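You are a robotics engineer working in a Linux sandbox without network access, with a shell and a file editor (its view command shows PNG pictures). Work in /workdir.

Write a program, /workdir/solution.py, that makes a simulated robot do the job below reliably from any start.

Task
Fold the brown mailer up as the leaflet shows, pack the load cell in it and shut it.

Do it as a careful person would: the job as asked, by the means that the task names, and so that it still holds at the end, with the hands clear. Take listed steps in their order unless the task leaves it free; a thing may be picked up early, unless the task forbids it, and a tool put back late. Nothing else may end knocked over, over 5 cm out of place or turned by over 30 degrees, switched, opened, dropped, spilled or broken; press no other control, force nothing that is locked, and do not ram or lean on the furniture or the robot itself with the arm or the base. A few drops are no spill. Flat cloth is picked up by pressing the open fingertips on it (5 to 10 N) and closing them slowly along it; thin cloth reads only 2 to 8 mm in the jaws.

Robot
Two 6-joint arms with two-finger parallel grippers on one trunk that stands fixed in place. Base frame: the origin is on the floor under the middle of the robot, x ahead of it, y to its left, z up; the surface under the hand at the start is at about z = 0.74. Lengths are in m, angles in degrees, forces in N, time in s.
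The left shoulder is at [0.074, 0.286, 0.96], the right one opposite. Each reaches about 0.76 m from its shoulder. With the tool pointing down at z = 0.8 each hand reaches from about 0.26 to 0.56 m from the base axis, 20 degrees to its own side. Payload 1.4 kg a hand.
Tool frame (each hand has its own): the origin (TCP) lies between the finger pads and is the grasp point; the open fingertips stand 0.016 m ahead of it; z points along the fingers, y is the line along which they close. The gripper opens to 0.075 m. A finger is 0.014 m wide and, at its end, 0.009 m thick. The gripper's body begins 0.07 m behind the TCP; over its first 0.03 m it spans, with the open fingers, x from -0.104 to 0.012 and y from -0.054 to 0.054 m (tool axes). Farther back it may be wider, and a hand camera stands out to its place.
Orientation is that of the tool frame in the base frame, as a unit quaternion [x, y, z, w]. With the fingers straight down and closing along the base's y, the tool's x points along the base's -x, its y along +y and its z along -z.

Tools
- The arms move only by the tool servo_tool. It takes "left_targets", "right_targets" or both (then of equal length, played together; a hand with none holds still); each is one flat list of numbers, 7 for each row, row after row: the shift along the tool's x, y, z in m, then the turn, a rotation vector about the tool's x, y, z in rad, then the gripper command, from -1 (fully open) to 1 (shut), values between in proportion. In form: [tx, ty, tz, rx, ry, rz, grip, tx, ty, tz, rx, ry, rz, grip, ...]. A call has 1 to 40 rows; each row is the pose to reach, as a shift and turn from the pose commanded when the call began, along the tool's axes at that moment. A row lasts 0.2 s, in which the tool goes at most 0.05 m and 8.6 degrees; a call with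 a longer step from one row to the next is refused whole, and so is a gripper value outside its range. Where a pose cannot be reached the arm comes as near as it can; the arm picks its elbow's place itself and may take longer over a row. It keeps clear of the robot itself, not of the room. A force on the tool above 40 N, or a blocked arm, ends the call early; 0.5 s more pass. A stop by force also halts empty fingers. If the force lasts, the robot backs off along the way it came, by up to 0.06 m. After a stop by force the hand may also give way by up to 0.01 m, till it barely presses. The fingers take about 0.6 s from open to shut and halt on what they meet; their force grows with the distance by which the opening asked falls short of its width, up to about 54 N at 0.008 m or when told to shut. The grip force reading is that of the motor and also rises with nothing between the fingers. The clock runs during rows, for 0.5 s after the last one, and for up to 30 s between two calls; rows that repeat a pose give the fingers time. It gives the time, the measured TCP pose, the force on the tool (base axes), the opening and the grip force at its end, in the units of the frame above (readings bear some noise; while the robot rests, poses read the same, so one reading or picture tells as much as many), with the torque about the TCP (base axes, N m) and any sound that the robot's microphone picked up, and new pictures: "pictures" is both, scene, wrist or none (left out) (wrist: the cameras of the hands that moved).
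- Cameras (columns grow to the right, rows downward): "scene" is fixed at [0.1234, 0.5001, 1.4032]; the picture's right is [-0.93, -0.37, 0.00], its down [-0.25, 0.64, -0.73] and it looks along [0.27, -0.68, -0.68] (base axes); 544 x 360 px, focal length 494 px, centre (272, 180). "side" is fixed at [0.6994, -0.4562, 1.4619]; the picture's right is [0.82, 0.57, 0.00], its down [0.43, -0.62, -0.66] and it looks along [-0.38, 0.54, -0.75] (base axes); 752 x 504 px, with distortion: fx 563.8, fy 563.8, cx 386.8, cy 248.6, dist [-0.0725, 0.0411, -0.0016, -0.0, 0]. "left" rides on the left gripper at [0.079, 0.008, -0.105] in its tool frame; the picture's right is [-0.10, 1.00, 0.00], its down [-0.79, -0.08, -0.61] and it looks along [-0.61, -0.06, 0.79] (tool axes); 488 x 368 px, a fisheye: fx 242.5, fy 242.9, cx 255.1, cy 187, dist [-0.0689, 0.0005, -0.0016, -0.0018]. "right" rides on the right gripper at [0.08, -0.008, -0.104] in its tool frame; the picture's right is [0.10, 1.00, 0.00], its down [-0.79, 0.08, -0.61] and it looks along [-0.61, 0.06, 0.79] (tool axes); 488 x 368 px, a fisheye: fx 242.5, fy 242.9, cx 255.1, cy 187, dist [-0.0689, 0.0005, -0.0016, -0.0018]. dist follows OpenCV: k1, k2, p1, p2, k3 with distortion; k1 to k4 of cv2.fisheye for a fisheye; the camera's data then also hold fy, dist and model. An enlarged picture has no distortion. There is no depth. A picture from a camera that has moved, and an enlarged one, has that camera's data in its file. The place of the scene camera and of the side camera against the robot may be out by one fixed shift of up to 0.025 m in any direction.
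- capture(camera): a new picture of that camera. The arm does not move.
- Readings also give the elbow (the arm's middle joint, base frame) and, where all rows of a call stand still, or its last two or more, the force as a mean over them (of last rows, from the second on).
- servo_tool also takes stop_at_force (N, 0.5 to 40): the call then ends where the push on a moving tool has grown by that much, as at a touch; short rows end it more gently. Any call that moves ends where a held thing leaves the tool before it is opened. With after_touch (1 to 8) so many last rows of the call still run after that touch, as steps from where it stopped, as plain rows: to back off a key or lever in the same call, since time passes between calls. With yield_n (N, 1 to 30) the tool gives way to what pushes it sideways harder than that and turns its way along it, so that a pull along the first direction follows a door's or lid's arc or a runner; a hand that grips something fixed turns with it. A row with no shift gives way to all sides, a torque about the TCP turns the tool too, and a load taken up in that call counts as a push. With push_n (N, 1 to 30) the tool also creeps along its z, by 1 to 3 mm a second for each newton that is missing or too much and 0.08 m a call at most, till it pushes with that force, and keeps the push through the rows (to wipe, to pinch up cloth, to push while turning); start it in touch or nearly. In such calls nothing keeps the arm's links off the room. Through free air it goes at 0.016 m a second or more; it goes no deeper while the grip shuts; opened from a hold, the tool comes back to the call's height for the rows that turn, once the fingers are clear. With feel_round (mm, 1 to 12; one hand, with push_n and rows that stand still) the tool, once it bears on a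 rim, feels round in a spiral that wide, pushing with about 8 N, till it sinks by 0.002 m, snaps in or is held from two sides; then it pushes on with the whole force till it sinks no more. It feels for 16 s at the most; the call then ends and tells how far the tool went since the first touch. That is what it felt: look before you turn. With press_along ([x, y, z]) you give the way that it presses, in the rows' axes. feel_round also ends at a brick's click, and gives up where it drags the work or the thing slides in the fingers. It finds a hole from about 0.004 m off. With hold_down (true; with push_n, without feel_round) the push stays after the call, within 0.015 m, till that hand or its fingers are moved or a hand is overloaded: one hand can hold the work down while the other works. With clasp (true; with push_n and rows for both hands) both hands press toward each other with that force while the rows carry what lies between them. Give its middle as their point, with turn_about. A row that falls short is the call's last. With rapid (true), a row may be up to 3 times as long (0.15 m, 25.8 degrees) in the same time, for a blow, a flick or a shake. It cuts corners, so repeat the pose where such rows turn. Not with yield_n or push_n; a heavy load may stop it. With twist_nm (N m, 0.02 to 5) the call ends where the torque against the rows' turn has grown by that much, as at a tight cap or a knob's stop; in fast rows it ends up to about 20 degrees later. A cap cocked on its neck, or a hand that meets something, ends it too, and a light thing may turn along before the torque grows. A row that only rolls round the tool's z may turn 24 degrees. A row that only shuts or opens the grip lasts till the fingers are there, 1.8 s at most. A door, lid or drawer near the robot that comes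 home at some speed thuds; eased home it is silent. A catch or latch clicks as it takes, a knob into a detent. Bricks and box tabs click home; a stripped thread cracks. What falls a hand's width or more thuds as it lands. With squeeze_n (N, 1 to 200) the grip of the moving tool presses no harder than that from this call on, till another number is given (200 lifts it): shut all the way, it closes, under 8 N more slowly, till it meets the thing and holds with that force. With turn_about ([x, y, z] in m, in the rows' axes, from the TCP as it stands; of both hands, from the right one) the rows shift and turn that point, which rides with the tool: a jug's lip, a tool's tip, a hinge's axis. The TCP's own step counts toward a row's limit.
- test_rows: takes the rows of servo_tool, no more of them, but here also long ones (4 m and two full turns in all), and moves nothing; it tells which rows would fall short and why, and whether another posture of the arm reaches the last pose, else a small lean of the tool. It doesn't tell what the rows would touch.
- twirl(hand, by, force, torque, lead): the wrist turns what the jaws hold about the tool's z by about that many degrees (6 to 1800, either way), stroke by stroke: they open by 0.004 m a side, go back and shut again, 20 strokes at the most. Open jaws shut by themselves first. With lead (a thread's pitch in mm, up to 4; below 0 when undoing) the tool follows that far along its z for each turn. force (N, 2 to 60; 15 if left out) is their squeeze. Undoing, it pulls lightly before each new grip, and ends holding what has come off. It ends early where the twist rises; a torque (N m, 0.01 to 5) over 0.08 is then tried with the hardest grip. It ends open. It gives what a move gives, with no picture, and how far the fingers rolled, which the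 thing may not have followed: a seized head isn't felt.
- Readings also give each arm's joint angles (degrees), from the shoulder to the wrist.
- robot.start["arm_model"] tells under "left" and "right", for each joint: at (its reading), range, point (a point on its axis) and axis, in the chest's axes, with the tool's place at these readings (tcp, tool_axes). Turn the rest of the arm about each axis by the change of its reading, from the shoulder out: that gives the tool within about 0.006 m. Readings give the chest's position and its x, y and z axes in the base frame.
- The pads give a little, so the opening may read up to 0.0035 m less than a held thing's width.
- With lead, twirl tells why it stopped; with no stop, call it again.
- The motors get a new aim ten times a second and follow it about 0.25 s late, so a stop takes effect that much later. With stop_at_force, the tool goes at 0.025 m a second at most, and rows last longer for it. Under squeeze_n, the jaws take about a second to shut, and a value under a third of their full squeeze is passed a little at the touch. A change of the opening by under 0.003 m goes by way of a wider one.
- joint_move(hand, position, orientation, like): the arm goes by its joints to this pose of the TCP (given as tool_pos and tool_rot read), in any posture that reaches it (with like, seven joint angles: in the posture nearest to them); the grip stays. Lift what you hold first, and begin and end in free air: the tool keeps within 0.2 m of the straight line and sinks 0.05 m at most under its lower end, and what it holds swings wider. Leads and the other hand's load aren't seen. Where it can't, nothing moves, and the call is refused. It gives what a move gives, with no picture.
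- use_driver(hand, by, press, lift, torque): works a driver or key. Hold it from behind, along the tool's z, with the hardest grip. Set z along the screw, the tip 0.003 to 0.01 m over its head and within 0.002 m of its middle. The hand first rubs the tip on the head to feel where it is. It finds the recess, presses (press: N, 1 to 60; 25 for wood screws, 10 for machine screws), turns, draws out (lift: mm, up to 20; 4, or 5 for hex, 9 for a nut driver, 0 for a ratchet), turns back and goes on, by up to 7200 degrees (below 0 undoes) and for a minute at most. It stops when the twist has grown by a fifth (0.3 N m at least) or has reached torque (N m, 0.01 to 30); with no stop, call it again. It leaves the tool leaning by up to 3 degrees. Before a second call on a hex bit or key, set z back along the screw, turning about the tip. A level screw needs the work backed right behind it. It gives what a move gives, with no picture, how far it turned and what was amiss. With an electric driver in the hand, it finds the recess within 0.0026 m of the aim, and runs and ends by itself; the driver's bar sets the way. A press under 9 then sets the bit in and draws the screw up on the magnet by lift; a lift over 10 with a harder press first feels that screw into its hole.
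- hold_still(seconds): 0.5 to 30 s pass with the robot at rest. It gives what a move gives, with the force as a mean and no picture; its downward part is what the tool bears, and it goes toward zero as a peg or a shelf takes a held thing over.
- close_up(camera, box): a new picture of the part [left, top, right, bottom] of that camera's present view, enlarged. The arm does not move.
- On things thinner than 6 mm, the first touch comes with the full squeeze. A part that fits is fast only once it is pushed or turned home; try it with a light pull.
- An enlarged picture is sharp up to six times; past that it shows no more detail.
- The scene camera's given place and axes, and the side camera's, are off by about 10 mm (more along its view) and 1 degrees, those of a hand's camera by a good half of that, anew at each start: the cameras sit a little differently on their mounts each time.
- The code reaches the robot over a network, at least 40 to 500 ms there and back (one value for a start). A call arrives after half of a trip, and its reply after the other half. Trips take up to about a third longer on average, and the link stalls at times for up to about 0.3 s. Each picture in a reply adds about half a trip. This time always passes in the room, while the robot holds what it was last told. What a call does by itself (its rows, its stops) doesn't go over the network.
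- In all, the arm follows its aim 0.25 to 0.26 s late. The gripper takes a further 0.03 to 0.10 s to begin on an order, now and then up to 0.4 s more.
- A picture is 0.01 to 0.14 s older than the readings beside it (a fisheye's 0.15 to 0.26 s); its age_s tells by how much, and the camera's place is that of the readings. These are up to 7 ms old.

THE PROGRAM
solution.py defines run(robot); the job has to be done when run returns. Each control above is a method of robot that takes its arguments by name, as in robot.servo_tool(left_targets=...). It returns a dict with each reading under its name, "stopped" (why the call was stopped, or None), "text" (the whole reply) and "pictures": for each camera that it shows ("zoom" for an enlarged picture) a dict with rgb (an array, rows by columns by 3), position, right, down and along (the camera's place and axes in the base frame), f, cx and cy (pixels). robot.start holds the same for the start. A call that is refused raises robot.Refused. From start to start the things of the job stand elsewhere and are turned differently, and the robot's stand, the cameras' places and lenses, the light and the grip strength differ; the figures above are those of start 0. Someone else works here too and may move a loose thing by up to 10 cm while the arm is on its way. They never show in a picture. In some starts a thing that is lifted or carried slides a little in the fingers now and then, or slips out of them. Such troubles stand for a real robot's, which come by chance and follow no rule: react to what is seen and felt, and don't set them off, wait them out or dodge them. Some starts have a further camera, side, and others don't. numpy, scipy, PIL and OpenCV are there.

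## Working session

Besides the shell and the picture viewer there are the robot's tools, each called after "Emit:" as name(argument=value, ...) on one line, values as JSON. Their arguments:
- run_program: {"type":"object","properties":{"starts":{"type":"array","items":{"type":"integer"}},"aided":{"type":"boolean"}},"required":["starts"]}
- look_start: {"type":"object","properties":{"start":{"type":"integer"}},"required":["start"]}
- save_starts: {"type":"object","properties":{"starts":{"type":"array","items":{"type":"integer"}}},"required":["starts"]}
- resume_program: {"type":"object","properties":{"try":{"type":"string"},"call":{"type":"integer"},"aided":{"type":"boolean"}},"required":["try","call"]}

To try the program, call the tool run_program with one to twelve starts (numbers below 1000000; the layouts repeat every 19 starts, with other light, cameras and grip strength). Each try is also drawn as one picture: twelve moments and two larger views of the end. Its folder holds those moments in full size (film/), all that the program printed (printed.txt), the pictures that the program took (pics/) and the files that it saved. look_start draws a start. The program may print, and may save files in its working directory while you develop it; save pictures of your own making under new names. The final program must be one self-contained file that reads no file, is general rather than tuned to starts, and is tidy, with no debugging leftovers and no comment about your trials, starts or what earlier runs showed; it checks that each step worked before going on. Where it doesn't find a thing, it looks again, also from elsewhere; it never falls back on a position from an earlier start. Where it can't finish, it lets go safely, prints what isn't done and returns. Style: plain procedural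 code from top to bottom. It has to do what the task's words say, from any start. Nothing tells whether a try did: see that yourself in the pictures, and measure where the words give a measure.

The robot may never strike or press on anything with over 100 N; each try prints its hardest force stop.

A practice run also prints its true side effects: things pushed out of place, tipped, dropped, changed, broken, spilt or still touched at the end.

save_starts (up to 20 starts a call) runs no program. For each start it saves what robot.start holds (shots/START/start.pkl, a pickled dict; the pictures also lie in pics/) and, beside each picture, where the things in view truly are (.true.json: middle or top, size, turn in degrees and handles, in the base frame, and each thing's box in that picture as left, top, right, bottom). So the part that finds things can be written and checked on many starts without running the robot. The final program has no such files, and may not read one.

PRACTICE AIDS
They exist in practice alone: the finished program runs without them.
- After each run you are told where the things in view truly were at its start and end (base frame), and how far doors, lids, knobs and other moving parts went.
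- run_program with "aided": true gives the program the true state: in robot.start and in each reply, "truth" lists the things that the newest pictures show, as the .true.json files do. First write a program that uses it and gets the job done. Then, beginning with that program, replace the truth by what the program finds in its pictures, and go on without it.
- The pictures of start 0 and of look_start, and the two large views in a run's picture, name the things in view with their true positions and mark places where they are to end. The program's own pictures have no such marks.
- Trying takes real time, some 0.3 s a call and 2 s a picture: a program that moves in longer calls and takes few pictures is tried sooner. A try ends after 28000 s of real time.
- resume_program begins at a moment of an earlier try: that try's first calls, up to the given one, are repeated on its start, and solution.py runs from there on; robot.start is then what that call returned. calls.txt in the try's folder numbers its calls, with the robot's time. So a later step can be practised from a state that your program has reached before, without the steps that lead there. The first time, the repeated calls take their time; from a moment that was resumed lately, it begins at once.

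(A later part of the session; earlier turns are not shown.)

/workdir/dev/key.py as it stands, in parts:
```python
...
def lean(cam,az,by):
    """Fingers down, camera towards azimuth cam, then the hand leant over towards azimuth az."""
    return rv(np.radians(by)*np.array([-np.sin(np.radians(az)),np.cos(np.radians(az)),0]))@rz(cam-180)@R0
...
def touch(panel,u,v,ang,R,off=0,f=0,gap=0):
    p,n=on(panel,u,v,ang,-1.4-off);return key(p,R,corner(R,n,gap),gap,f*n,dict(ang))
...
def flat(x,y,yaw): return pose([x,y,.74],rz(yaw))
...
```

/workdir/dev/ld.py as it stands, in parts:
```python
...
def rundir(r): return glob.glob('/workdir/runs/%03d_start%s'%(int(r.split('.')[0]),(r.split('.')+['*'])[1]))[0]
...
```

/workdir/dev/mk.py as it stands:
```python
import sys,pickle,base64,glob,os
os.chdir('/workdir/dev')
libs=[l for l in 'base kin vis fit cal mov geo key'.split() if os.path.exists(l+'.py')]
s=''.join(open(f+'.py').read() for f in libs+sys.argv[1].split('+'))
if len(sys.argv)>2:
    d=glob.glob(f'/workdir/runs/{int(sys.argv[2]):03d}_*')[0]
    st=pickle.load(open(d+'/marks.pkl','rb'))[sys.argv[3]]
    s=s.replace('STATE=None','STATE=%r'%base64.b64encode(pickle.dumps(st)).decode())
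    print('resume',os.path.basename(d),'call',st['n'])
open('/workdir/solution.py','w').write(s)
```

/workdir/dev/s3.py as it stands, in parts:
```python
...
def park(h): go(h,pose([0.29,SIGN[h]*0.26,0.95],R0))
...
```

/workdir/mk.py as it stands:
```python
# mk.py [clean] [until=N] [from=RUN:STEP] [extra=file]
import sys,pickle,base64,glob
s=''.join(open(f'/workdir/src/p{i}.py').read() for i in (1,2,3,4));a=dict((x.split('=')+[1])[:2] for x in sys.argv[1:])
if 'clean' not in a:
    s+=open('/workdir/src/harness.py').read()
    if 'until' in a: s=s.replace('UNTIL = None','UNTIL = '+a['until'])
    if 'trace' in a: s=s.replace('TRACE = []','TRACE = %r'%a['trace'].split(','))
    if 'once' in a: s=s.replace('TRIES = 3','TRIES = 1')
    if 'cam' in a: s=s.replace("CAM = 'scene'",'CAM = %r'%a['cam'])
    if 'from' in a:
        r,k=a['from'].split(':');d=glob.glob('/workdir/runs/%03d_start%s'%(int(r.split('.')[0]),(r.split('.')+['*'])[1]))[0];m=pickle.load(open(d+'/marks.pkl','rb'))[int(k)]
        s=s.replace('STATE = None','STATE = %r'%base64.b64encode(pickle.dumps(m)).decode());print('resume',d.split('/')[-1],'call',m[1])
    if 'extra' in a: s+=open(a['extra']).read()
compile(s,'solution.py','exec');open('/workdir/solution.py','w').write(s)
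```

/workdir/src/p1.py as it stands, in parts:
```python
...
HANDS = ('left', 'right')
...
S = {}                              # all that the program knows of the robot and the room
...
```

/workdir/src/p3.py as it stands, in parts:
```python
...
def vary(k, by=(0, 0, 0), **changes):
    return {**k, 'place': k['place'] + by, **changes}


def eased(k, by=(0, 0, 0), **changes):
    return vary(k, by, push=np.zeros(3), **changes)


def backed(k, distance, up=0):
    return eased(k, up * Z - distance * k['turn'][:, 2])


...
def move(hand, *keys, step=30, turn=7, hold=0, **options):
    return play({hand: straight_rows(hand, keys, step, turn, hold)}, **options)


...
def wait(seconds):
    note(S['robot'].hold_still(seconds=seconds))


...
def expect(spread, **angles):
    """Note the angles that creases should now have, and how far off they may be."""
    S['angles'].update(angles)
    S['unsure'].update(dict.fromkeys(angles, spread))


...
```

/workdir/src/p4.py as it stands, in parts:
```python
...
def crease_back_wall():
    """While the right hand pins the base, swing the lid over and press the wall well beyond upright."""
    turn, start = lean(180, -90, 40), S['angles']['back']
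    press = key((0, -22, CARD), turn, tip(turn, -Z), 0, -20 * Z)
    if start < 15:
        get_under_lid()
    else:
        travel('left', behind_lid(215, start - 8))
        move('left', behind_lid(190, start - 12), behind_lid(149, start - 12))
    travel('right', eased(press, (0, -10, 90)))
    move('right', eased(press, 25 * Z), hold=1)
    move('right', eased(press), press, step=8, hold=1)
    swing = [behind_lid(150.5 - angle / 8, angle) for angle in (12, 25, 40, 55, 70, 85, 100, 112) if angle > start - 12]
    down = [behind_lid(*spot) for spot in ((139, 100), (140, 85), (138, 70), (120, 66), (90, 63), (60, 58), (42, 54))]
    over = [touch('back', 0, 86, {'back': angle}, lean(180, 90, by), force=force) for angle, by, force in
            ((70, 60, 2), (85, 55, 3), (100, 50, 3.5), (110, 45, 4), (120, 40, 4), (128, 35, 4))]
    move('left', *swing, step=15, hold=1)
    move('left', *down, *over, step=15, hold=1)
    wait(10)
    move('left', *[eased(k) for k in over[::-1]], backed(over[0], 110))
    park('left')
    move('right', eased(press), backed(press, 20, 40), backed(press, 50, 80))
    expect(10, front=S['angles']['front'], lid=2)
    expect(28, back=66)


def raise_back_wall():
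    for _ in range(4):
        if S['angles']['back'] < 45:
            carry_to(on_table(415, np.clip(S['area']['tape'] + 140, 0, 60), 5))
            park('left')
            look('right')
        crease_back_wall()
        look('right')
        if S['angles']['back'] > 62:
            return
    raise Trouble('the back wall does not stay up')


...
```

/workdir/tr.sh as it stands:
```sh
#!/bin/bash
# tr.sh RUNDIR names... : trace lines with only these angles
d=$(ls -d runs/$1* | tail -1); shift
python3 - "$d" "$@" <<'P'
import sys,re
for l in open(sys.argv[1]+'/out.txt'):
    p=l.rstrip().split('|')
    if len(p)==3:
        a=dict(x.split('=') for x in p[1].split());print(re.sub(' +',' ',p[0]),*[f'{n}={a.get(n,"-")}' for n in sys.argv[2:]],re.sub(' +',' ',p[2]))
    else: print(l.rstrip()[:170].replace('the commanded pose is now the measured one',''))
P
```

```bash
cd /workdir && ./tr.sh 073_start0 | cut -c1-200;  echo; ./tr.sh 073_start5 | cut -c1-200
```

```text
== 0 find the blank call 0 t 0.0
== 1 calibrate the arms call 10 t 13.2
  cal 13 worst 2.6 [ 0.3  0.2 -0.1  0.7  0.4 -0. ] [ 0.2 -0.2  0.3  1.   1.9  0.9] q 0.9791666666666666
== 2 set the load cell aside call 39 t 88.2 {'tape': -244, 'near': 148, 'far': 612, 'left': 220}
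  42 disc True [-1. -2.] 0.89 [-1. -4.]
  45 disc True [ 0. -1.] 0.90 [-1. -5.]
  54 disc True [-1.  2.] 0.87 [-1.4 -7.7]
== 3 raise the front wall call 55 t 129.3
  58 look r [ 289  -34 -102] [-5.2 -0.2 -0.5]  q 0.99
  66 look l [ 367  -41 -102] [-3.9 -3.8 -0.9]  q 0.99
  69 look r [ 367  -38 -102] [-3.6 -0.5 -0.5]  q 1.00
  78 look r [ 368  -40 -102] [-2.  -1.5 -0.3] front=7/7 q 1.00
  87 look r [ 366  -40 -102] [-2.2 -1.9 -0.2] front=20/22 q 1.00
  96 look r [ 370  -40 -102] [-2.8 -1.1 -0.5] front=32/33 q 1.00
  105 look r [ 370  -40 -102] [-2.6 -1.3 -0.3] front=44/44 q 1.00
  114 look r [ 371  -41 -102] [-2.1 -0.7 -0.5] front=56/56 q 1.00
== 4 raise the back wall call 114 t 272.0
  117 look l [ 370  -43 -103] [-3.2 -3.4 -0.5] front=56/56 q 1.00
  127 look l [411  13   4] [-2.1 -4.  -0.5] front=57/56 q 1.00
  130 look r [411  17   4] [-2.2 -0.5 -0.3] front=56/56 q 0.97
  152 look r [411  19   4] [-2.2  0.2 -0. ] front=47/48 back=72/72 lid=2/-0 q 0.93
== 5 turn the mailer to face the robot call 152 t 385.1
  155 look r [411  19   4] [-2.5  0.3 -0.1] front=47/48 back=73/72 q 0.92
  165 look r [420  43 -74] [-0.7 -1.2 -0.9] front=55/56 back=70/67 q 0.96
  168 look l [419  41 -74] [-2.5 -2.8 -1.1] front=55/56 back=70/67 q 0.95
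  178 look l [422  43 -88] [-1.3 -0.9 -0.1] front=56/56 back=69/67 q 0.96
== 6 fold the left ears in call 178 t 452.9
  180 look r [420  45 -88] [-2.8  1.   0.2] front=55/56 back=68/67 q 0.96
  187 look l [422  47 -87] [-1.6 -1.4  0.1] front=91/88 back=68/66 q 0.90
  197 look l [423  44 -88] [-2.5 -2.5 -0.5] front=89/89 back=66/63 frontearL=82/80 backearL=88/83 q 0.89
== 7 fold the right ears in call 197 t 503.6
  199 look l [422  43 -88] [-2.7 -3.  -0.7] front=88/89 back=64/63 q 0.89
  209 look r [422  44 -87] [-3.4 -0.9 -0.3] front=92/90 back=62/63 q 0.99
  219 look r [424  44 -87] [-2.9 -0.8 -0.3] front=93/90 back=63/62 frontearR=85/81 backearR=72/87 q 0.97
== 8 raise the right side wall call 219 t 557.4
  221 look r [424  43 -87] [-2.7 -1.6 -0.4] front=98/90 back=62/62 backearR=72/87 q 0.98
  231 look r [425  46 -87] [-3.1 -0.4 -0.2] front=97/89 back=61/62 outerR=46/45 backearR=72/87 q 0.89
== 9 roll the left side wall over call 231 t 584.8
  233 look r [424  45 -87] [-3.8 -0.6 -0.1] front=98/89 back=61/62 backearR=72/87 q 0.89
  243 look l [428  45 -87] [-2.9 -2.2 -1.3] front=92/88 back=63/62 backearR=72/87 q 0.91
  ! 254 ['let_go'] stopped stopped in row 1 (left hand): the held thing left the tool; 
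  ! 255 ['set_aim'] stopped stopped (left hand): the held thing left the tool; 
  ! 255 ['set_aim'] stopped (left hand) the held thing left the tool; 
  ! 265 ['seat_tab'] stopped stopped in row 2 (left hand): the held thing left the tool; 
  287 look r [429  42 -88] [5.  3.8 3.1] front=55/56 back=81/90 lid=4/1 outerL=87/90 topL=80/77 innerL=100/104 q 0.59 0.63 0.57 0.20 0.78
  301 look l [428  44 -87] [-2.7 -2.8 -0.5] front=90/90 back=73/78 outerL=93/90 outerR=39/4 topL=91/77 innerL=100/102 frontearR=85/1 backearR=72/87 q 0.72 0.61 0.61
== 10 roll the right side wall over call 301 t 748.8
  307 look l [431  44 -86] [ 0.3 -2.7  1. ] front=87/90 back=73/78 outerR=35/4 frontearR=85/1 backearR=72/86 q 0.56 0.56 0.61 0.52 0.53
  321 look r [431  53 -89] [1.3 7.2 0.2] front=89/90 back=77/78 frontearR=85/2 backearR=72/86 q 0.67 0.73 0.68
>> 341 Trying to roll the right side wall over: the right inner wall did not come down.
  351 look l [434  47 -91] [-3.  -2.8 -0.7] front=76/76 back=79/78 outerR=27/-99 topR=-4/-99 innerR=-3/-99 q 0.87
  358 look r [436  44 -95] [-2.5  0.  -0. ] front=88/86 back=77/78 frontearR=85/23 q 0.90
>> 375 Trying to roll the right side wall over: the right inner wall did not come down.
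  385 look l [425  47 -98] [-3.2 -3.7 -0.6] front=77/76 back=80/80 outerR=16/-99 topR=7/-99 innerR=6/-99 q 0.85
  392 look r [ 424   46 -101] [-2.6 -0.3 -0.1] front=87/87 back=80/78 frontearR=85/22 backearR=72/87 q 0.96
>> 412 Trying to roll the right side wall over: the right inner wall did not come down.
  ! 414 ['stand_back'] left hand out of reach, approached as far as the arm can row 5 (row 5: joint 6 at its end (1 is at the shoulder); short by 0.01 m and 0.0 degrees)
FAILED 10

== 0 find the blank call 0 t 0.0
== 1 calibrate the arms call 10 t 9.8
  cal 13 worst 2.5 [ 0.4 -0.2  0.2  0.5 -0.2 -2.7] [-0.4  0.1  0.5  1.7  1.  -0.1] q 0.9831932773109243
== 2 set the load cell aside call 39 t 69.7 {'tape': -44, 'near': 296, 'far': 760, 'left': 420}
  42 disc True [ 2. -7.] 0.84 [-11.  -5.]
  45 disc True [ 0. -1.] 0.93 [-11.  -6.]
  54 disc True [-1.  1.] 0.85 [-11.6  -6. ]
== 3 raise the front wall call 55 t 105.4
  58 look l [ 506  210 -124] [-2.1 -5.3 -0.3]  q 1.00
  67 look l [ 504  214 -124] [-1.3 -3.  -0.2] front=10/12 q 1.00
  76 look l [ 503  214 -124] [-1.7 -3.6 -0.4] front=21/22 q 0.99
  85 look l [ 508  214 -123] [-1.7 -3.4 -0.5] front=29/29 q 1.00
  94 look l [ 509  213 -123] [-1.2 -3.7 -0.3] front=35/36 q 0.99
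  103 look l [ 516  211 -123] [-1.5 -2.9 -0.8] front=44/44 q 1.00
  ! 108 ['lever_wall'] stopped stopped in row 3 (left hand): the force on the tool passed its limit at 40 N (the readings are from after the
>> 110 Trying to raise the front wall: stopped in row 3 (left hand): the force on the tool passed its limit at 40 N (the readings are from after the stop); the commanded 
  118 look l [ 519  208 -123] [-1.4 -4.5 -0.8] front=44/44 q 0.99
  ! 123 ['lever_wall'] stopped stopped in row 4 (left hand): the force on the tool passed its limit at 40 N (the readings are from after the
>> 125 Trying to raise the front wall: stopped in row 4 (left hand): the force on the tool passed its limit at 40 N (the readings are from after the stop); the commanded 
  133 look l [ 527  204 -123] [-1.9 -6.2 -0.6] front=44/44 q 1.00
  141 look l [ 495  207 -123] [-2.2 -5.5 -1.1] front=44/44 q 1.00
  144 look l [ 495  209 -123] [-2.4 -3.5 -0.7] front=44/44 q 1.00
  153 look l [ 495  209 -123] [-2.  -3.8 -0.6] front=56/56 q 0.98
== 4 raise the back wall call 153 t 314.1
  156 look l [ 495  209 -123] [-2.1 -3.7 -0.6] front=56/56 q 0.98
  166 look l [414  77   5] [-3.8 -6.5 -0.8] front=54/56 q 0.97
  169 look r [413  80   6] [-5.  -3.1 -0.4] front=56/56 q 0.99
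  191 look r [412  81   6] [-5.3 -3.5  0.4] front=45/44 back=75/74 lid=-4/-1 q 0.91
== 5 turn the mailer to face the robot call 191 t 414.9
  194 look l [412  80   6] [-4.6 -5.4 -0.3] front=45/44 back=75/74 q 0.97
  204 look l [422 213 -89] [-2.  -1.7 -0. ] front=56/56 back=73/71 q 0.93
== 6 fold the left ears in call 204 t 448.8
  206 look r [420 212 -89] [-4.  -2.7  0. ] front=56/56 back=72/71 q 0.98
  ! 211 ['hold_front'] right hand out of reach, approached as far as the arm can row 3 (row 3: the arm would meet the other arm; short by 0.006 m and 6.0 degrees)
   refused joint_move ['fold_ears', 'hold_front', 'set_aim'] it found no way there; nothing moved
  213 look l [417 217 -89] [-3.1 -2.4 -0.5] front=84/68 back=71/70 q 0.94
  223 look l [427 207 -91] [-3.1 -3.8 -0.5] front=71/69 back=73/73 frontearL=71/77 backearL=31/-99 q 0.94
  229 look l [426 208 -90] [-2.7 -3.8 -1.2] front=68/69 back=68/65 backearL=94/85 q 0.94
== 7 fold the right ears in call 229 t 512.6
  231 look l [426 209 -90] [-3.1 -3.5 -1.2] front=69/69 back=66/65 q 0.94
  241 look r [429 213 -90] [-4.5 -0.4  0.1] front=89/89 back=65/66 q 0.95
  251 look r [431 215 -89] [-4.  -0.1 -0.5] front=89/88 back=62/64 frontearR=79/78 backearR=87/87 q 0.97
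== 8 raise the right side wall call 251 t 560.2
  253 look r [431 215 -90] [-3.6  0.2 -0.6] front=89/88 back=63/64 q 0.97
  263 look r [431 213 -90] [-3.6  1.  -0.4] front=88/88 back=62/64 outerR=45/44 q 0.96
== 9 roll the left side wall over call 263 t 585.2
  265 look r [432 213 -90] [-3.1  1.  -0.3] front=88/88 back=62/64 q 0.96
  275 look l [432 209 -91] [-2.8 -4.4 -0.8] front=90/91 back=63/64 q 0.91
  ! 284 ['seat_with_lid_drawn'] stopped stopped in row 4 (left hand): the held thing left the tool; 
  ! 295 ['seat_with_lid_drawn'] stopped stopped in row 3 (left hand): the held thing left the tool; 
  ! 300 ['seat_tab'] stopped stopped in row 2 (left hand): the held thing left the tool; 
  ! 310 ['seat_tab'] heard click
  317 look r [433 198 -91] [ 1.5 -3.9  1.8] front=57/56 back=88/92 lid=1/1 outerL=88/90 topL=81/80 innerL=100/101 frontearL=71/89 q 0.74 0.86
  330 look l [437 207 -90] [-0.2 -3.5  0.2] front=87/87 back=90/91 outerL=90/90 outerR=44/11 topL=86/79 innerL=102/100 frontearL=71/89 frontearR=79/56 q 0.76 0.84
== 10 roll the right side wall over call 330 t 712.9
  332 look l [436 210 -90] [-1.  -0.6  0.1] front=88/87 back=92/91 outerR=42/11 frontearL=71/89 frontearR=79/56 q 0.82
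  342 look r [436 209 -92] [-4.2 -2.  -0.8] front=89/88 back=93/91 frontearL=71/89 frontearR=79/56 q 0.82
>> 349 Trying to roll the right side wall over: the right inner wall did not come down.
  361 look l [440 214 -91] [-2.3 -1.5 -1. ] front=88/79 back=91/91 outerR=28/-99 topR=-0/-99 innerR=-1/-99 frontearL=71/89 q 0.76 0.84
  368 look r [442 215 -92] [-2.6  0.4 -1.1] front=87/88 back=90/91 topR=-0/29 frontearL=71/89 q 0.85
>> 375 Trying to roll the right side wall over: the right inner wall did not come down.
  387 look l [ 421  229 -101] [-1.8 -4.3 -0.7] front=80/79 back=86/87 outerR=44/-99 topR=52/-99 innerR=65/4 frontearL=71/89 q 0.78 0.77
  394 look r [426 234 -99] [-1.8 -1.1  0.1] front=91/88 back=85/87 innerR=65/4 frontearL=71/89 q 0.95
>> 401 Trying to roll the right side wall over: the right inner wall did not come down.
FAILED 10
```

```bash
cd /workdir && cat sheet.py lg.py dev/ld.py; python3 sheet.py pics/a.png 3 544 runs/073_start10/tr{372,383,387,391,397,401}.jpg
```

```text
import cv2,glob,numpy as np,sys,os
# usage: sheet.py out cols width files...
out,cols,w=sys.argv[1],int(sys.argv[2]),int(sys.argv[3]); fs=sys.argv[4:]
ims=[]
h=None
for f in fs:
    im=cv2.imread(f)
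    if h is None: h=int(im.shape[0]*w/im.shape[1])
    im=cv2.resize(im,(w,h),interpolation=cv2.INTER_AREA)
    g=float(os.environ.get('G',0.75)); im=(255*(im/255.)**g).astype(np.uint8)
    cv2.putText(im,os.path.basename(f)[:-4],(4,16),0,0.5,(0,255,255),1); ims.append(im)
while len(ims)%cols: ims.append(np.zeros_like(ims[0]))
cv2.imwrite(out,np.vstack([np.hstack(ims[i:i+cols]) for i in range(0,len(ims),cols)]))
# lg.py RUN a b : fingertips in the believed mailer frame, force from aim - reading
import sys,glob,pickle
for f in 'p1 p2 p3 p4'.split(): exec(open(f'/workdir/src/{f}.py').read())
np.set_printoptions(suppress=True,linewidth=200,precision=0)
d=glob.glob('/workdir/runs/%03d_start%s'%(int(sys.argv[1].split('.')[0]),(sys.argv[1].split('.')+['*'])[1]))[0];LOG=pickle.load(open(d+'/log.pkl','rb'));a,b=map(int,sys.argv[2:4])
last={}
for i,e in enumerate(LOG[:-1]):
    n,stack,r,aim=e[:4]
    if not a<=n<=b or 'left_tool_pos' not in r: continue
    if len(e)>4: S.update(e[4])
    else: S.update([l[3] for l in pickle.load(open(d+'/looks.pkl','rb')) if l[0]>n][0])
    S['reply']=r;out=[];aim=LOG[i+1][3]
    for h in HANDS:
        q=inverse(h,reading(h))[0];p=fingertips(h)
        tau=STIFFNESS*np.radians(inverse(h,aim[h])[0]-q);J=jacobian(h,q,END);W=np.diag(1/np.sqrt(STIFFNESS))
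        F=S['mailer'][:3,:3].T@np.linalg.lstsq(W@J.T,W@tau,rcond=None)[0]
        if h not in last or norm(p-last[h][0])>.8 or abs(opening(h)-last[h][1])>.5: out.append(f'{h[0]} {p} g{opening(h):.1f} F{F}')
        last[h]=(p,opening(h))
    print(n,stack[-1:][0][:14] if stack else '',*out)
import sys,glob,pickle,copy
for f in 'p1 p2 p3 p4'.split(): exec(compile(open(f'/workdir/src/{f}.py').read(),f,'exec'))
np.set_printoptions(suppress=True,linewidth=200,precision=0)
def rundir(r): return glob.glob('/workdir/runs/%03d_start%s'%(int(r.split('.')[0]),(r.split('.')+['*'])[1]))[0]
def fake(dx=0,dy=0):
    S.clear();S.update(angles=dict.fromkeys(PANELS,0),unsure={},holds={},offsets={h:np.zeros(6) for h in HANDS},area=dict(near=160+dx,far=620+dx,left=222+dy,tape=-250+dy));S['mailer']=bench()
def card_points(angles,skip=()):
    P=[];F=panel_frames(angles)
    for i,(n,(_,_,_,o)) in enumerate(PANELS.items()):
        if n in skip: continue
        g=np.mgrid[-200:200:6,-100:230:6].reshape(2,-1).T
        ins=STENCILS[i][(g[:,1]+150)*2,(g[:,0]+200)*2]>0
        pts=np.r_[np.c_[g[ins],np.zeros(ins.sum())],FINE_RIM[0][FINE_RIM[2]==i]]
        P.append(apply(F[n],pts))
    return np.vstack(P)
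def clear(k,P,first=2):
    T=inv(S['mailer'])@key_pose(k);m,h=hand_boxes(k['gap'])
    return box_distance(apply(inv(T),P),m[first:],h[first:])-1.4
def load_view(run,n):
    d=rundir(run);LOG=pickle.load(open(d+'/log.pkl','rb'));LK=pickle.load(open(d+'/looks.pkl','rb'))
    l=[x for x in LK if x[0]<=n][-1];S.clear();S.update({'maybe':(),**copy.deepcopy(l[3])})
    r=[e for e in LOG if e[0]==n][0][2];S['reply']=[e[2] for e in LOG if e[0]<=n and 'left_tool_pos' in e[2]][-1];pic=dict(r['pictures'][l[1]]);pic['rgb']=cv2.imdecode(np.frombuffer(pic['rgb'],np.uint8),1)
    return make_view(l[1],pic),pic['rgb'],l
def draw(view, rgb, frame, angles):
    im = (255 * (rgb[..., ::-1] / 255.) ** .75).astype(np.uint8).copy()
    F = placed_panels(inv(camera_pose(view)) @ frame, angles); P = place_points(F, FINE_RIM[0], FINE_RIM[2])
    for u in project(view['lens'], P[first_hit(F, P, [0]) > .97]) * 16: cv2.circle(im, tuple(np.int32(u).tolist()), 10, (0, 0, 255), -1, cv2.LINE_AA, 4)
    return im
```

View /workdir/pics/a.png

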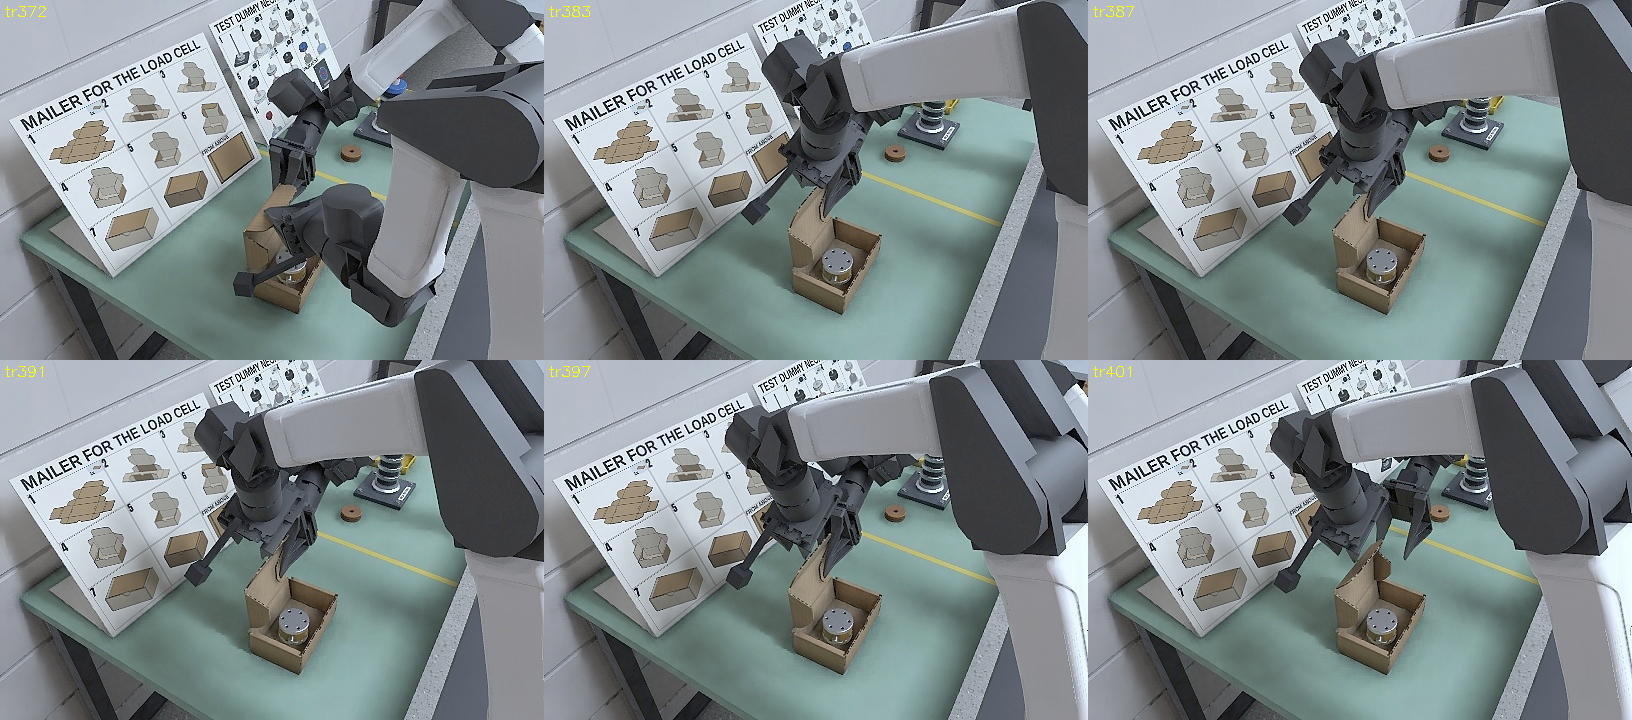

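```bash
cd /workdir && python3 lg.py 73.10 364 403; echo; python3 lg.py 73.7 80 87;  python3 lg.py 73.7 113 120; echo; python3 lg.py 73.5 103 110; python3 lg.py 73.5 144 150
```

```text
364 fold_flap l [-116.   54.  169.] g36.0 F[ 0.  0. -0.] r [32. 52. 90.] g5.5 F[-1.  2. -7.]
365 fold_flap l [-78.  55. 155.] g36.0 F[1. 0. 0.]
367 fold_flap l [ -8.  53. 148.] g36.0 F[ 1.  0. -2.]
369 pinch_shut l [ -7.  55. 147.] g1.9 F[ 1.  0. -1.]
371 fold_flap l [-11.  46. 139.] g2.0 F[ 2.  2. -1.] r [30. 57. 86.] g6.6 F[ 2.  0. -5.]
373 fold_flap l [ -9.  50. 146.] g2.0 F[ 2.  2. -2.] r [32. 55. 86.] g6.1 F[ 0.  1. -6.]
375 fold_flap l [ -9.  49. 145.] g35.8 F[ 2.  2. -2.] r [33. 53. 85.] g5.5 F[-0.  1. -6.]
377 fold_flap l [-39.  24. 191.] g35.8 F[ 1.  1. -0.]
379 snapshot l [-70. -55. 155.] g75.2 F[ 1.  0. -0.]
381 fold_flap l [ -6.  63. 220.] g0.0 F[ 1.  1. -1.] r [32. 54. 84.] g5.4 F[-1.  1. -6.]
382 fold_flap l [ -6.  64. 178.] g0.0 F[ 1.  1. -2.]
384 fold_flap l [ -5.  57. 172.] g9.0 F[ 1. -3. -2.]
386 fold_flap l [ -6.  62. 172.] g29.9 F[ 2. -4. -6.]
388 fold_flap l [ -6.  68. 170.] g43.5 F[ 2. -2. -9.]
390 fold_flap l [ -4.  77. 161.] g43.7 F[ 2. -2. -8.]
392 fold_flap l [ -3.  78. 160.] g41.8 F[  3.  -0. -11.] r [31. 52. 84.] g5.9 F[-0. -0. -6.]
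394 fold_flap l [ -2.  72. 156.] g26.8 F[ 2. -1. -6.]
396 shut_lid r [31. 53. 87.] g6.1 F[-1.  0.  0.]
398 leave_wing l [ -2.  72. 156.] g27.2 F[ 2. -1. -6.] r [31. 39. 88.] g51.9 F[-0. -0.  1.]
400 leave_wing l [ -2.  64. 152.] g27.3 F[ 2. -1. -6.] r [99. 39. 89.] g51.9 F[ 1. -0.  1.]
402 leave_wing r [129.  37. 138.] g51.9 F[1. 0. 1.]

81 wedge_edge l [-21. -67.  62.] g62.4 F[-0.  0. -1.] r [447. -37. 249.] g74.6 F[ 0. -0.  0.]
82 wedge_edge l [-20. -66.  11.] g62.4 F[-0.  0. -2.]
83 wedge_edge l [-21. -71.   0.] g61.7 F[ -0.  -1. -22.]
84 wedge_edge l [-21. -73.  -0.] g53.2 F[ -0.  -1. -22.]
85 wedge_edge l [-25. -76.  24.] g39.3 F[ -5. -19. -36.]
86 set_aim l [-25. -77.  25.] g40.1 F[-0.  0. -0.]
87 set_aim
114 lever_wall l [ 21. -50.  79.] g74.3 F[ 0.  0. -1.] r [447. -50. 249.] g74.6 F[ 0. -0.  1.]
115 lever_wall l [ 23. -48.  49.] g74.3 F[-0.  0. -1.]
116 lever_wall l [ 24. -49.  11.] g74.3 F[-0.  0. -1.]
117 lever_wall l [ 22. -52.   2.] g74.3 F[ -0.  -3. -16.]
118 lever_wall l [ 21. -47.   5.] g63.2 F[  0.  -3. -17.]
119 set_aim l [ 20. -47.   4.] g63.6 F[ 0. -0.  0.]
120 set_aim

104 lever_wall l [ 22. -47.  80.] g74.1 F[-0.  0. -1.] r [608. 111. 249.] g75.2 F[-0. -0.  1.]
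105 lever_wall l [ 22. -47.  51.] g74.1 F[-0.  0. -1.]
106 lever_wall l [ 22. -46.  12.] g74.1 F[-0. -0. -1.]
107 lever_wall l [ 25. -55.  -0.] g74.1 F[ -0.  -2. -15.]
108 lever_wall l [ 23. -47.   4.] g62.0 F[ -0.  -3. -16.]
109 set_aim l [ 23. -48.   4.] g64.0 F[0. 0. 0.]
110 set_aim
145 lever_wall l [ 21. -47.  81.] g74.4 F[-0.  0. -1.] r [595. 127. 250.] g75.2 F[-0. -0.  0.]
146 lever_wall l [ 22. -47.  50.] g74.4 F[-0.  0. -1.]
147 lever_wall l [ 22. -47.  13.] g74.4 F[-0.  0. -2.]
148 lever_wall l [ 25. -54.  -0.] g74.4 F[ -0.  -2. -15.]
149 lever_wall l [ 26. -32.   9.] g30.8 F[ -0.  -1. -15.]
150 lever_wall l [ 23. -52.  24.] g73.4 F[-0.  1.  0.]
```

```bash
cd /workdir && cat > dev/forces.py <<'E'
exec(open('/workdir/dev/ld.py').read())
for run in sys.argv[2:]:
    LOG=pickle.load(open(rundir(run)+'/log.pkl','rb'))
    for e in LOG:
        n,stack,r=e[:3]
        if 'left_wrist_force' not in r: continue
        for h in HANDS:
            f=np.array(r[h+'_wrist_force'])
            if norm(f)>float(sys.argv[1]) or r.get('stopped') and 'force' in r['stopped'] and h in r['stopped']:
                print(run,n,stack[-1],h[0],f,'|F| %.0f'%norm(f),np.array(r[h+'_joint angles']),'g%.0f'%(r[h+'_opening']*1000),'STOP' if r.get('stopped') else '')
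E
python3 dev/forces.py 26 73.7 73.5 73.10 73.12 73.0 | cut -c1-170; python3 - <<'E'
import pickle
L=pickle.load(open('/workdir/runs/073_start5/log.pkl','rb'))
print({k:v for k,v in [e for e in L if e[0]==108][0][2].items() if not k.startswith('right')})
E
```

```text
73.7 85 wedge_edge l [ 3. -3. -1.] |F| 4 [ 38.  56.   0.  81.  77.  73. -59.] g39 STOP
73.7 118 lever_wall l [ 1. -2.  0.] |F| 2 [ 50.  38.   0. 106.  36.  91. -41.] g63 STOP
73.7 133 lever_wall l [ 0. -1. -1.] |F| 1 [ 50.  39.   0. 105.  37.  91. -42.] g64 STOP
73.5 108 lever_wall l [ 2. -0.  1.] |F| 2 [  17.   44.    0.   97.   40.   90. -103.] g62 STOP
73.5 123 lever_wall l [ 1. -0.  0.] |F| 1 [  18.   46.    0.   91.   46.   91. -102.] g60 STOP
{'stopped': 'stopped in row 3 (left hand): the force on the tool passed its limit at 40 N (the readings are from after the stop); the commanded pose is now the measured one', 'clock': 221.6, 'left_tool_pos': [0.4652, 0.221, 0.7611], 'left_tool_rot': [0.865, 0.502, -0.002, -0.007], 'left_wrist_force': [2.3, -0.3, 0.6], 'left_ft_torque': [0.01, -0.06, -0.02], 'left_opening': 0.062, 'left_grip_force': 0.1, 'left_joint angles': [17.1, 43.5, 0.0, 96.9, 40.4, 90.4, -102.6], 'left_elbow': [0.2517, 0.2422, 1.1535], "left joints allow a turn about the tool's z of": [10.0, -230.0], 'chest position': [0.0, -0.0, 0.9601], 'chest axes': [[1.0, 0.0, 0.0], [0.0, 1.0, 0.0], [0.0, 0.0, 1.0]], 'stops so far': '1, the hardest at 40 N', 'stopped in row 3 (left hand)': 'the force on the tool passed its limit at 40 N (the readings are from after the stop); the commanded pose is now the measured one', 'truth': [{'name': 'brown mailer', 'centre': [0.521, 0.213, 0.741], 'size': [0.146, 0.088, 0.003], 'yaw': -122.0, 'tilt': 0, 'foot_top_z': [0.74, 0.743]}, {'name': 'load cell', 'centre':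 [0.607, -0.037, 0.758], 'size': [0.052, 0.06, 0.036], 'yaw': -89.0, 'tilt': 0, 'foot_top_z': [0.74, 0.776]}, {'name': 'brown mailer inside', 'top': [0.524, 0.211, 0.743], 'size': [0.102, 0.061], 'yaw': -122.0}, {'name': 'brown mailer front wall', 'centre': [0.469, 0.245, 0.759], 'moves': 'turns', 'axis': [0.53, 0.85, 0.0], 'pivot': [0.483, 0.236, 0.741], 'now': 45.1, 'shut_open': [90.0, 0.0]}, {'name': 'brown mailer right front ear', 'centre': [0.423, 0.17, 0.758], 'handles': [[0.418, 0.157, 0.755]], 'moves': 'turns', 'axis': [-0.6, 0.38, 0.71], 'pivot': [0.431, 0.187, 0.759], 'now': 0.0, 'shut_open': [90.0, 0.0]}, {'name': 'brown mailer right outer wall', 'centre': [0.468, 0.13, 0.742], 'moves': 'turns', 'axis': [-0.85, 0.53, 0.0], 'pivot': [0.482, 0.151, 0.741], 'now': 0.3, 'shut_open': [90.0, 0.0]}, {'name': 'brown mailer left front ear', 'centre': [0.517, 0.32, 0.758], 'handles': [[0.526, 0.33, 0.755]], 'moves': 'turns', 'axis': [0.6, -0.38, -0.71], 'pivot': [0.506, 0.305, 0.759], 'now': 0.0, 'shut_open': [90.0, 0.0]}, {'name': 'brown mailer right wall top', 'centre': [0.454, 0.106, 0.742], 'moves': 'turns', 'axis': [-0.85, 0.53, 0.0], 'pivot': [0.456, 0.109, 0.742], 'now': -0.0, 'shut_open': [90.0, 0.0]}, {'name': 'brown mailer back wall', 'centre': [0.579, 0.176, 0.742], 'moves': 'turns', 'axis': [-0.53, -0.85, 0.0], 'pivot': [0.558, 0.189, 0.741], 'now': 0.0, 'shut_open': [90.0, 0.0]}, {'name': 'brown mailer left outer wall', 'centre': [0.573, 0.296, 0.742], 'moves': 'turns', 'axis': [0.85, -0.53, 0.0], 'pivot': [0.56, 0.275, 0.741], 'now': 0.4, 'shut_open': [90.0, 0.0]}, {'name': 'brown mailer right back ear', 'centre': [0.53, 0.102, 0.742], 'handles': [[0.52, 0.093, 0.742]], 'moves': 'turns', 'axis': [-0.85, 0.53, 0.0], 'pivot': [0.542, 0.117, 0.742], 'now': 0.1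, 'shut_open': [90.0, 0.0]}, {'name': 'brown mailer right inner wall', 'centre': [0.439, 0.084, 0.742], 'handles': [[0.431, 0.07, 0.742]], 'moves': 'turns', 'axis': [-0.85, 0.53, 0.0], 'pivot': [0.452, 0.104, 0.742], 'now': -0.0, 'shut_open': [90.0, 0.0]}, {'name': 'brown mailer left wall top', 'centre': [0.588, 0.319, 0.742], 'moves': 'turns', 'axis': [0.85, -0.53, 0.0], 'pivot': [0.586, 0.316, 0.742], 'now': -0.1, 'shut_open': [90.0, 0.0]}, {'name': 'brown mailer left back ear', 'centre': [0.624, 0.252, 0.742], 'handles': [[0.629, 0.265, 0.742]], 'moves': 'turns', 'axis': [0.85, -0.53, 0.0], 'pivot': [0.617, 0.235, 0.742], 'now': 0.0, 'shut_open': [90.0, 0.0]}, {'name': 'brown mailer left inner wall', 'centre': [0.602, 0.342, 0.742], 'handles': [[0.611, 0.356, 0.742]], 'moves': 'turns', 'axis': [0.85, -0.53, 0.0], 'pivot': [0.59, 0.322, 0.742], 'now': -0.0, 'shut_open': [90.0, 0.0]}, {'name': 'brown mailer lid', 'centre': [0.635, 0.141, 0.742], 'moves': 'turns', 'axis': [-0.53, -0.85, 0.0], 'pivot': [0.599, 0.163, 0.742], 'now': -0.0, 'shut_open': [90.0, 0.0]}], 'pictures': {}}
```

```bash
cd /workdir && python3 dev/forces.py 12 73.7 73.5 73.10 73.12 73.0 | grep "lever\|wedge" | cut -c1-110 | head -70
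```

```text
73.7 83 wedge_edge l [ 3.  1. 22.] |F| 22 [ 49.  29.   0. 124.  25.  91. -43.] g62 
73.7 84 wedge_edge l [-0. -1. 21.] |F| 21 [ 49.  29.   0. 124.  25.  91. -43.] g53 
73.7 85 wedge_edge l [ 3. -3. -1.] |F| 4 [ 38.  56.   0.  81.  77.  73. -59.] g39 STOP
73.7 98 wedge_edge l [ 2. -1. 21.] |F| 21 [ 49.  29.   0. 124.  25.  91. -43.] g61 
73.7 99 wedge_edge l [ 0. -1. 21.] |F| 21 [ 49.  29.   0. 124.  25.  91. -43.] g53 
73.7 100 wedge_edge l [-3.  1. 17.] |F| 17 [ 37.  59.   0.  77.  79.  72. -61.] g39 
73.7 108 lever_wall l [-2.  3. 15.] |F| 16 [ 52.  37.   0. 109.  34.  90. -40.] g75 
73.7 109 lever_wall l [ 0. -1. 15.] |F| 15 [ 41.  66.   0.  60.  84.  71. -56.] g47 
73.7 117 lever_wall l [-0. -0. 16.] |F| 16 [ 50.  38.   0. 108.  35.  90. -41.] g74 
73.7 118 lever_wall l [ 1. -2.  0.] |F| 2 [ 50.  38.   0. 106.  36.  91. -41.] g63 STOP
73.7 132 lever_wall l [-0.  0. 15.] |F| 15 [ 50.  39.   0. 106.  36.  90. -41.] g75 
73.7 133 lever_wall l [ 0. -1. -1.] |F| 1 [ 50.  39.   0. 105.  37.  91. -42.] g64 STOP
73.5 61 wedge_edge l [ 3. -1. 20.] |F| 20 [  16.   36.    0.  112.   30.   89. -105.] g62 
73.5 62 wedge_edge l [ 0.  0. 21.] |F| 21 [  16.   36.    0.  112.   30.   89. -105.] g53 
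73.5 63 wedge_edge l [-4.  2. 18.] |F| 19 [  20.   67.    0.   58.   86.   96. -100.] g41 
73.5 71 lever_wall l [-2.  1. 15.] |F| 15 [  16.   38.    0.  107.   35.   90. -105.] g75 
73.5 72 lever_wall l [-2.  2. 15.] |F| 15 [  20.   64.    0.   60.   83.   96. -101.] g59 
73.5 80 lever_wall l [-2.  0. 15.] |F| 15 [  16.   39.    0.  106.   36.   90. -105.] g74 
73.5 81 lever_wall l [ 0.  1. 14.] |F| 14 [ 20.  69.   0.  52.  88.  96. -99.] g53 
73.5 82 lever_wall l [12. -5. -4.] |F| 13 [  20.   65.    0.   57.   86.   97. -100.] g74 
73.5 89 lever_wall l [-0. -0. 15.] |F| 15 [  16.   40.    0.  104.   36.   90. -104.] g74 
73.5 90 lever_wall l [-4.  2. 15.] |F| 16 [  20.   68.    0.   53.   86.   95. -100.] g50 
73.5 98 lever_wall l [ 0.  1. 14.] |F| 14 [  17.   41.    0.  103.   37.   90. -104.] g74 
73.5 99 lever_wall l [-15.   5.  18.] |F| 24 [ 20.  71.   0.  47.  89.  95. -99.] g45 
73.5 107 lever_wall l [ 0. -1. 14.] |F| 14 [  17.   43.    0.   99.   39.   90. -103.] g74 
73.5 108 lever_wall l [ 2. -0.  1.] |F| 2 [  17.   44.    0.   97.   40.   90. -103.] g62 STOP
73.5 122 lever_wall l [ 0.  1. 15.] |F| 15 [  17.   43.    0.   98.   39.   90. -102.] g75 
73.5 123 lever_wall l [ 1. -0.  0.] |F| 1 [  18.   46.    0.   91.   46.   91. -102.] g60 STOP
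73.5 148 lever_wall l [-0. -0. 14.] |F| 14 [  18.   40.    0.  105.   36.   90. -101.] g74 
73.5 149 lever_wall l [-4.  1. 15.] |F| 16 [ 21.  66.   0.  58.  80.  94. -98.] g31 
73.10 61 wedge_edge l [ 1.  1. 21.] |F| 21 [ 46.  46.   0.  94.  42.  91. -25.] g62 
73.10 62 wedge_edge l [ 1.  0. 22.] |F| 22 [ 46.  46.   0.  94.  42.  91. -24.] g51 
73.10 63 wedge_edge l [-5.  1. 19.] |F| 20 [ 35.  67.   0.  56.  82.  65. -41.] g40 
73.10 71 lever_wall l [-2.  2. 15.] |F| 15 [ 44.  47.   0.  91.  46.  89. -26.] g75 
73.10 72 lever_wall l [ 1. -3. 15.] |F| 15 [ 32.  74.   0.  43.  91.  64. -44.] g55 
73.10 73 lever_wall l [11. -6. -2.] |F| 13 [ 32.  67.   0.  54.  86.  63. -43.] g74 
73.10 80 lever_wall l [-1.  2. 15.] |F| 16 [ 44.  48.   0.  90.  46.  88. -27.] g74 
73.10 81 lever_wall l [ 1. -1. 14.] |F| 14 [ 32.  72.   0.  46.  87.  66. -43.] g43 
73.10 89 lever_wall l [-2.  2. 15.] |F| 16 [ 43.  48.   0.  89.  47.  89. -28.] g74 
73.10 90 lever_wall l [-3.  0. 16.] |F| 16 [ 34.  63.   0.  62.  72.  74. -38.] g34 
73.12 60 wedge_edge l [-9.  9.  2.] |F| 13 [39. 67.  0. 50. 64. 90. 38.] g62 
73.12 61 wedge_edge l [ 3. -2. 21.] |F| 21 [39. 67.  0. 51. 61. 90. 38.] g62 
73.12 62 wedge_edge l [ 2. -0. 21.] |F| 21 [39. 68.  0. 51. 62. 90. 38.] g51 
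73.12 63 wedge_edge l [-1. -1. 18.] |F| 19 [25. 49.  0. 95. 16. 54. 31.] g40 
73.12 71 lever_wall l [-7.  5. 15.] |F| 17 [37. 64.  0. 59. 57. 88. 36.] g75 
73.12 72 lever_wall l [ 1. -4. 12.] |F| 13 [23. 48.  0. 97. 15. 50. 28.] g49 
73.12 77 lever_wall l [-11.   7.  -1.] |F| 13 [36. 56.  0. 56. 68. 88. 36.] g75 
73.12 80 lever_wall l [ 5. -4. 16.] |F| 17 [36. 61.  0. 63. 54. 88. 36.] g75 
73.12 81 lever_wall l [-0. -3. 13.] |F| 13 [20. 47.  0. 99. 16. 51. 25.] g34 
73.12 83 lever_wall l [-12.   9.  -1.] |F| 15 [36. 55.  0. 56. 68. 88. 36.] g74 
73.0 72 wedge_edge r [ 3.  1. 20.] |F| 21 [ 54.  47.   0.  92.  39.  90. -25.] g62 
73.0 73 wedge_edge r [ 1.  0. 21.] |F| 21 [ 54.  47.   0.  92.  39.  90. -25.] g52 
73.0 74 wedge_edge r [-1.  1. 16.] |F| 16 [ 40.  72.   0.  48.  83.  59. -45.] g38 
73.0 81 wedge_edge r [ 2.  0. 20.] |F| 20 [ 54.  47.   0.  92.  39.  90. -25.] g62 
73.0 82 wedge_edge r [-0.  0. 19.] |F| 19 [ 54.  47.   0.  92.  39.  90. -24.] g47 
73.0 83 wedge_edge r [-3. -0. 15.] |F| 15 [ 40.  71.   0.  50.  81.  59. -44.] g41 
73.0 91 lever_wall r [ 1.  1. 14.] |F| 14 [ 52.  48.   0.  88.  42.  87. -27.] g75 
73.0 92 lever_wall r [ 0.  3. 14.] |F| 14 [ 40.  72.   0.  46.  83.  63. -44.] g52 
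73.0 100 lever_wall r [-2. -2. 15.] |F| 15 [ 51.  49.   0.  87.  43.  87. -27.] g74 
73.0 101 lever_wall r [-4. -2. 15.] |F| 15 [ 39.  73.   0.  43.  84.  64. -44.] g44 
73.0 109 lever_wall r [-2. -3. 14.] |F| 15 [ 50.  50.   0.  86.  43.  87. -28.] g74 
73.0 110 lever_wall r [ 7.  5. 12.] |F| 15 [ 40.  68.   0.  52.  75.  69. -41.] g32 
```

```bash
cd /workdir && cp -r src src_073 && python3 - <<'E'
s=open('src/p4.py').read()
old=s[s.index("    move('left', *swing, step=15, hold=1)\n"):s.index("def raise_back_wall")]
new='''    flat = [vary(touch('back', 0, 86, {'back': angle}, lean(180, 90, by)), push=np.array([0, -forward, -7]))
            for angle, by, forward in ((128, 35, 1), (140, 30, 1), (152, 25, 0.5), (163, 20, 0))]
    move('left', *swing, step=15, hold=1)
    move('left', *down, *over, flat[0], step=15, hold=1)
    move('right', eased(press), backed(press, 110), vary(backed(press, 110), -80 * Y), step=20)
    move('left', *flat[1:], step=6, hold=1)
    wait(10)
    move('left', *[eased(k) for k in (over + flat)[::-1]], backed(over[0], 110), step=15)
    park('left')
    expect(10, front=S['angles']['front'], lid=2)
    expect(28, back=85)


'''
s=s.replace(old,new)
open('src/p4.py','w').write(s)
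E
python3 mk.py from=73.10:4 until=9 trace=crease_back_wall cam=scene once; cat src/p2.py | sed -n '/^def find_disc/,/^def [a-z_]*(.*):$/p' | head -60
```

```text
resume 073_start10 call 94
def find_disc(views, grid, height):
    """The place on the grid that looks most like the cell's bright round top, and how much it does."""
    step = grid[1, 0, 0] - grid[0, 0, 0]
    metal, _ = from_above(views, 'metal', height, grid)
    half = int(40 / step)
    radius = np.hypot(*np.mgrid[-half:half + 1, -half:half + 1]) * step
    disc, ring = radius < CELL_RADIUS, (radius >= CELL_RADIUS) & (radius < 38)
    kernel = np.float32(disc / disc.sum() - ring / ring.sum())
    score = cv2.filter2D(metal, -1, kernel, borderType=cv2.BORDER_REPLICATE)
    spot = np.unravel_index(score.argmax(), score.shape)
    return grid[spot], score[spot]


# ---------------------------------------------------------------- fitting the model to a picture

def overlap(view, frames):
```

Emit:
resume_program(try="073_start10", call=94, aided=true)

```text
start 10: the program ran to its end; ended at 193 s after 10 calls; force stops 1, the hardest at 40 N; side effects: none; picture: runs/074_start10/film.png
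truly, at the start (base frame, m): brown mailer middle [0.4, 0.043, 0.741], turned -73.0 degrees; load cell middle [0.547, -0.141, 0.758], turned 27.0 degrees; brown mailer inside top [0.404, 0.044, 0.743], turned -73.0 degrees; brown mailer left front ear middle [0.31, 0.108, 0.741], turned to -0.0 degrees (shut 90.0, open 0.0); red cable nut middle [0.435, -0.377, 0.897], turned -90.0 degrees; brown mailer left outer wall middle [0.371, 0.137, 0.741], turned to -0.0 degrees (shut 90.0, open 0.0); cable bushing middle [0.435, -0.377, 0.881], turned -90.0 degrees; brown mailer left wall top middle [0.363, 0.163, 0.741], turned to -0.0 degrees (shut 90.0, open 0.0); brown mailer front wall middle [0.335, 0.023, 0.741], turned to 0.0 degrees (shut 90.0, open 0.0); blue head plate middle [0.435, -0.377, 0.869], turned -90.0 degrees; brown mailer left inner wall middle [0.355, 0.189, 0.741], turned to -0.0 degrees (shut 90.0, open 0.0); rubber middle [0.435, -0.377, 0.855], turned -90.0 degrees; neck disc middle [0.435, -0.377, 0.842], turned -90.0 degrees; brown mailer left back ear middle [0.438, 0.148, 0.741], turned to 0.0 degrees (shut 90.0, open 0.0); rubber middle [0.435, -0.377, 0.83], turned -90.0 degrees; brown mailer back wall middle [0.466, 0.064, 0.741], turned to -0.0 degrees (shut 90.0, open 0.0)
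truly, at the end (base frame, m): brown mailer middle [0.4, 0.043, 0.742], turned -73.0 degrees; load cell middle [0.595, -0.132, 0.758], turned 28.0 degrees; brown mailer inside top [0.404, 0.045, 0.743], turned -73.0 degrees; brown mailer front wall middle [0.335, 0.023, 0.742], turned to 0.9 degrees (shut 90.0, open 0.0); brown mailer right front ear middle [0.363, -0.061, 0.742], turned to 0.0 degrees (shut 90.0, open 0.0); brown mailer right outer wall middle [0.429, -0.05, 0.742], turned to 0.0 degrees (shut 90.0, open 0.0); brown mailer left front ear middle [0.31, 0.108, 0.742], turned to 0.0 degrees (shut 90.0, open 0.0); brown mailer right wall top middle [0.438, -0.077, 0.742], turned to -0.0 degrees (shut 90.0, open 0.0); brown mailer back wall middle [0.466, 0.064, 0.742], turned to -0.1 degrees (shut 90.0, open 0.0); brown mailer left outer wall middle [0.371, 0.137, 0.742], turned to 0.1 degrees (shut 90.0, open 0.0); brown mailer right inner wall middle [0.446, -0.102, 0.742], turned to -0.0 degrees (shut 90.0, open 0.0); brown mailer right back ear middle [0.49, -0.021, 0.742], turned to 0.0 degrees (shut 90.0, open 0.0); brown mailer left wall top middle [0.362, 0.163, 0.742], turned to -0.0 degrees (shut 90.0, open 0.0); brown mailer left back ear middle [0.437, 0.148, 0.742], turned to 0.0 degrees (shut 90.0, open 0.0); red cable nut middle [0.435, -0.377, 0.897], turned -90.0 degrees; brown mailer left inner wall middle [0.354, 0.189, 0.742], turned to -0.0 degrees (shut 90.0, open 0.0)
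truly, parts that move: brown mailer left front ear turns from 90 (shut) to 0 (open) degrees: -0 at the start, -0 to -0 on the way, 0 at the end; brown mailer left outer wall turns from 90 (shut) to 0 (open) degrees: -0 at the start, -0 to 0.1 on the way, 0.1 at the end; brown mailer left wall top turns from 90 (shut) to 0 (open) degrees: -0 at the start, -0 to -0 on the way, -0 at the end; brown mailer front wall turns from 90 (shut) to 0 (open) degrees: 0 at the start, 0 to 1.2 on the way, 0.9 at the end; brown mailer left inner wall turns from 90 (shut) to 0 (open) degrees: -0 at the start, -0 to -0 on the way, -0 at the end; brown mailer left back ear turns from 90 (shut) to 0 (open) degrees: 0 at the start, 0 to 0 on the way, 0 at the end; brown mailer back wall turns from 90 (shut) to 0 (open) degrees: -0 at the start, -0.1 to -0 on the way, -0.1 at the end; brown mailer left lid wing turns from 90 (shut) to 0 (open) degrees: 0 at the start, 0 to 0 on the way, 0 at the end
```

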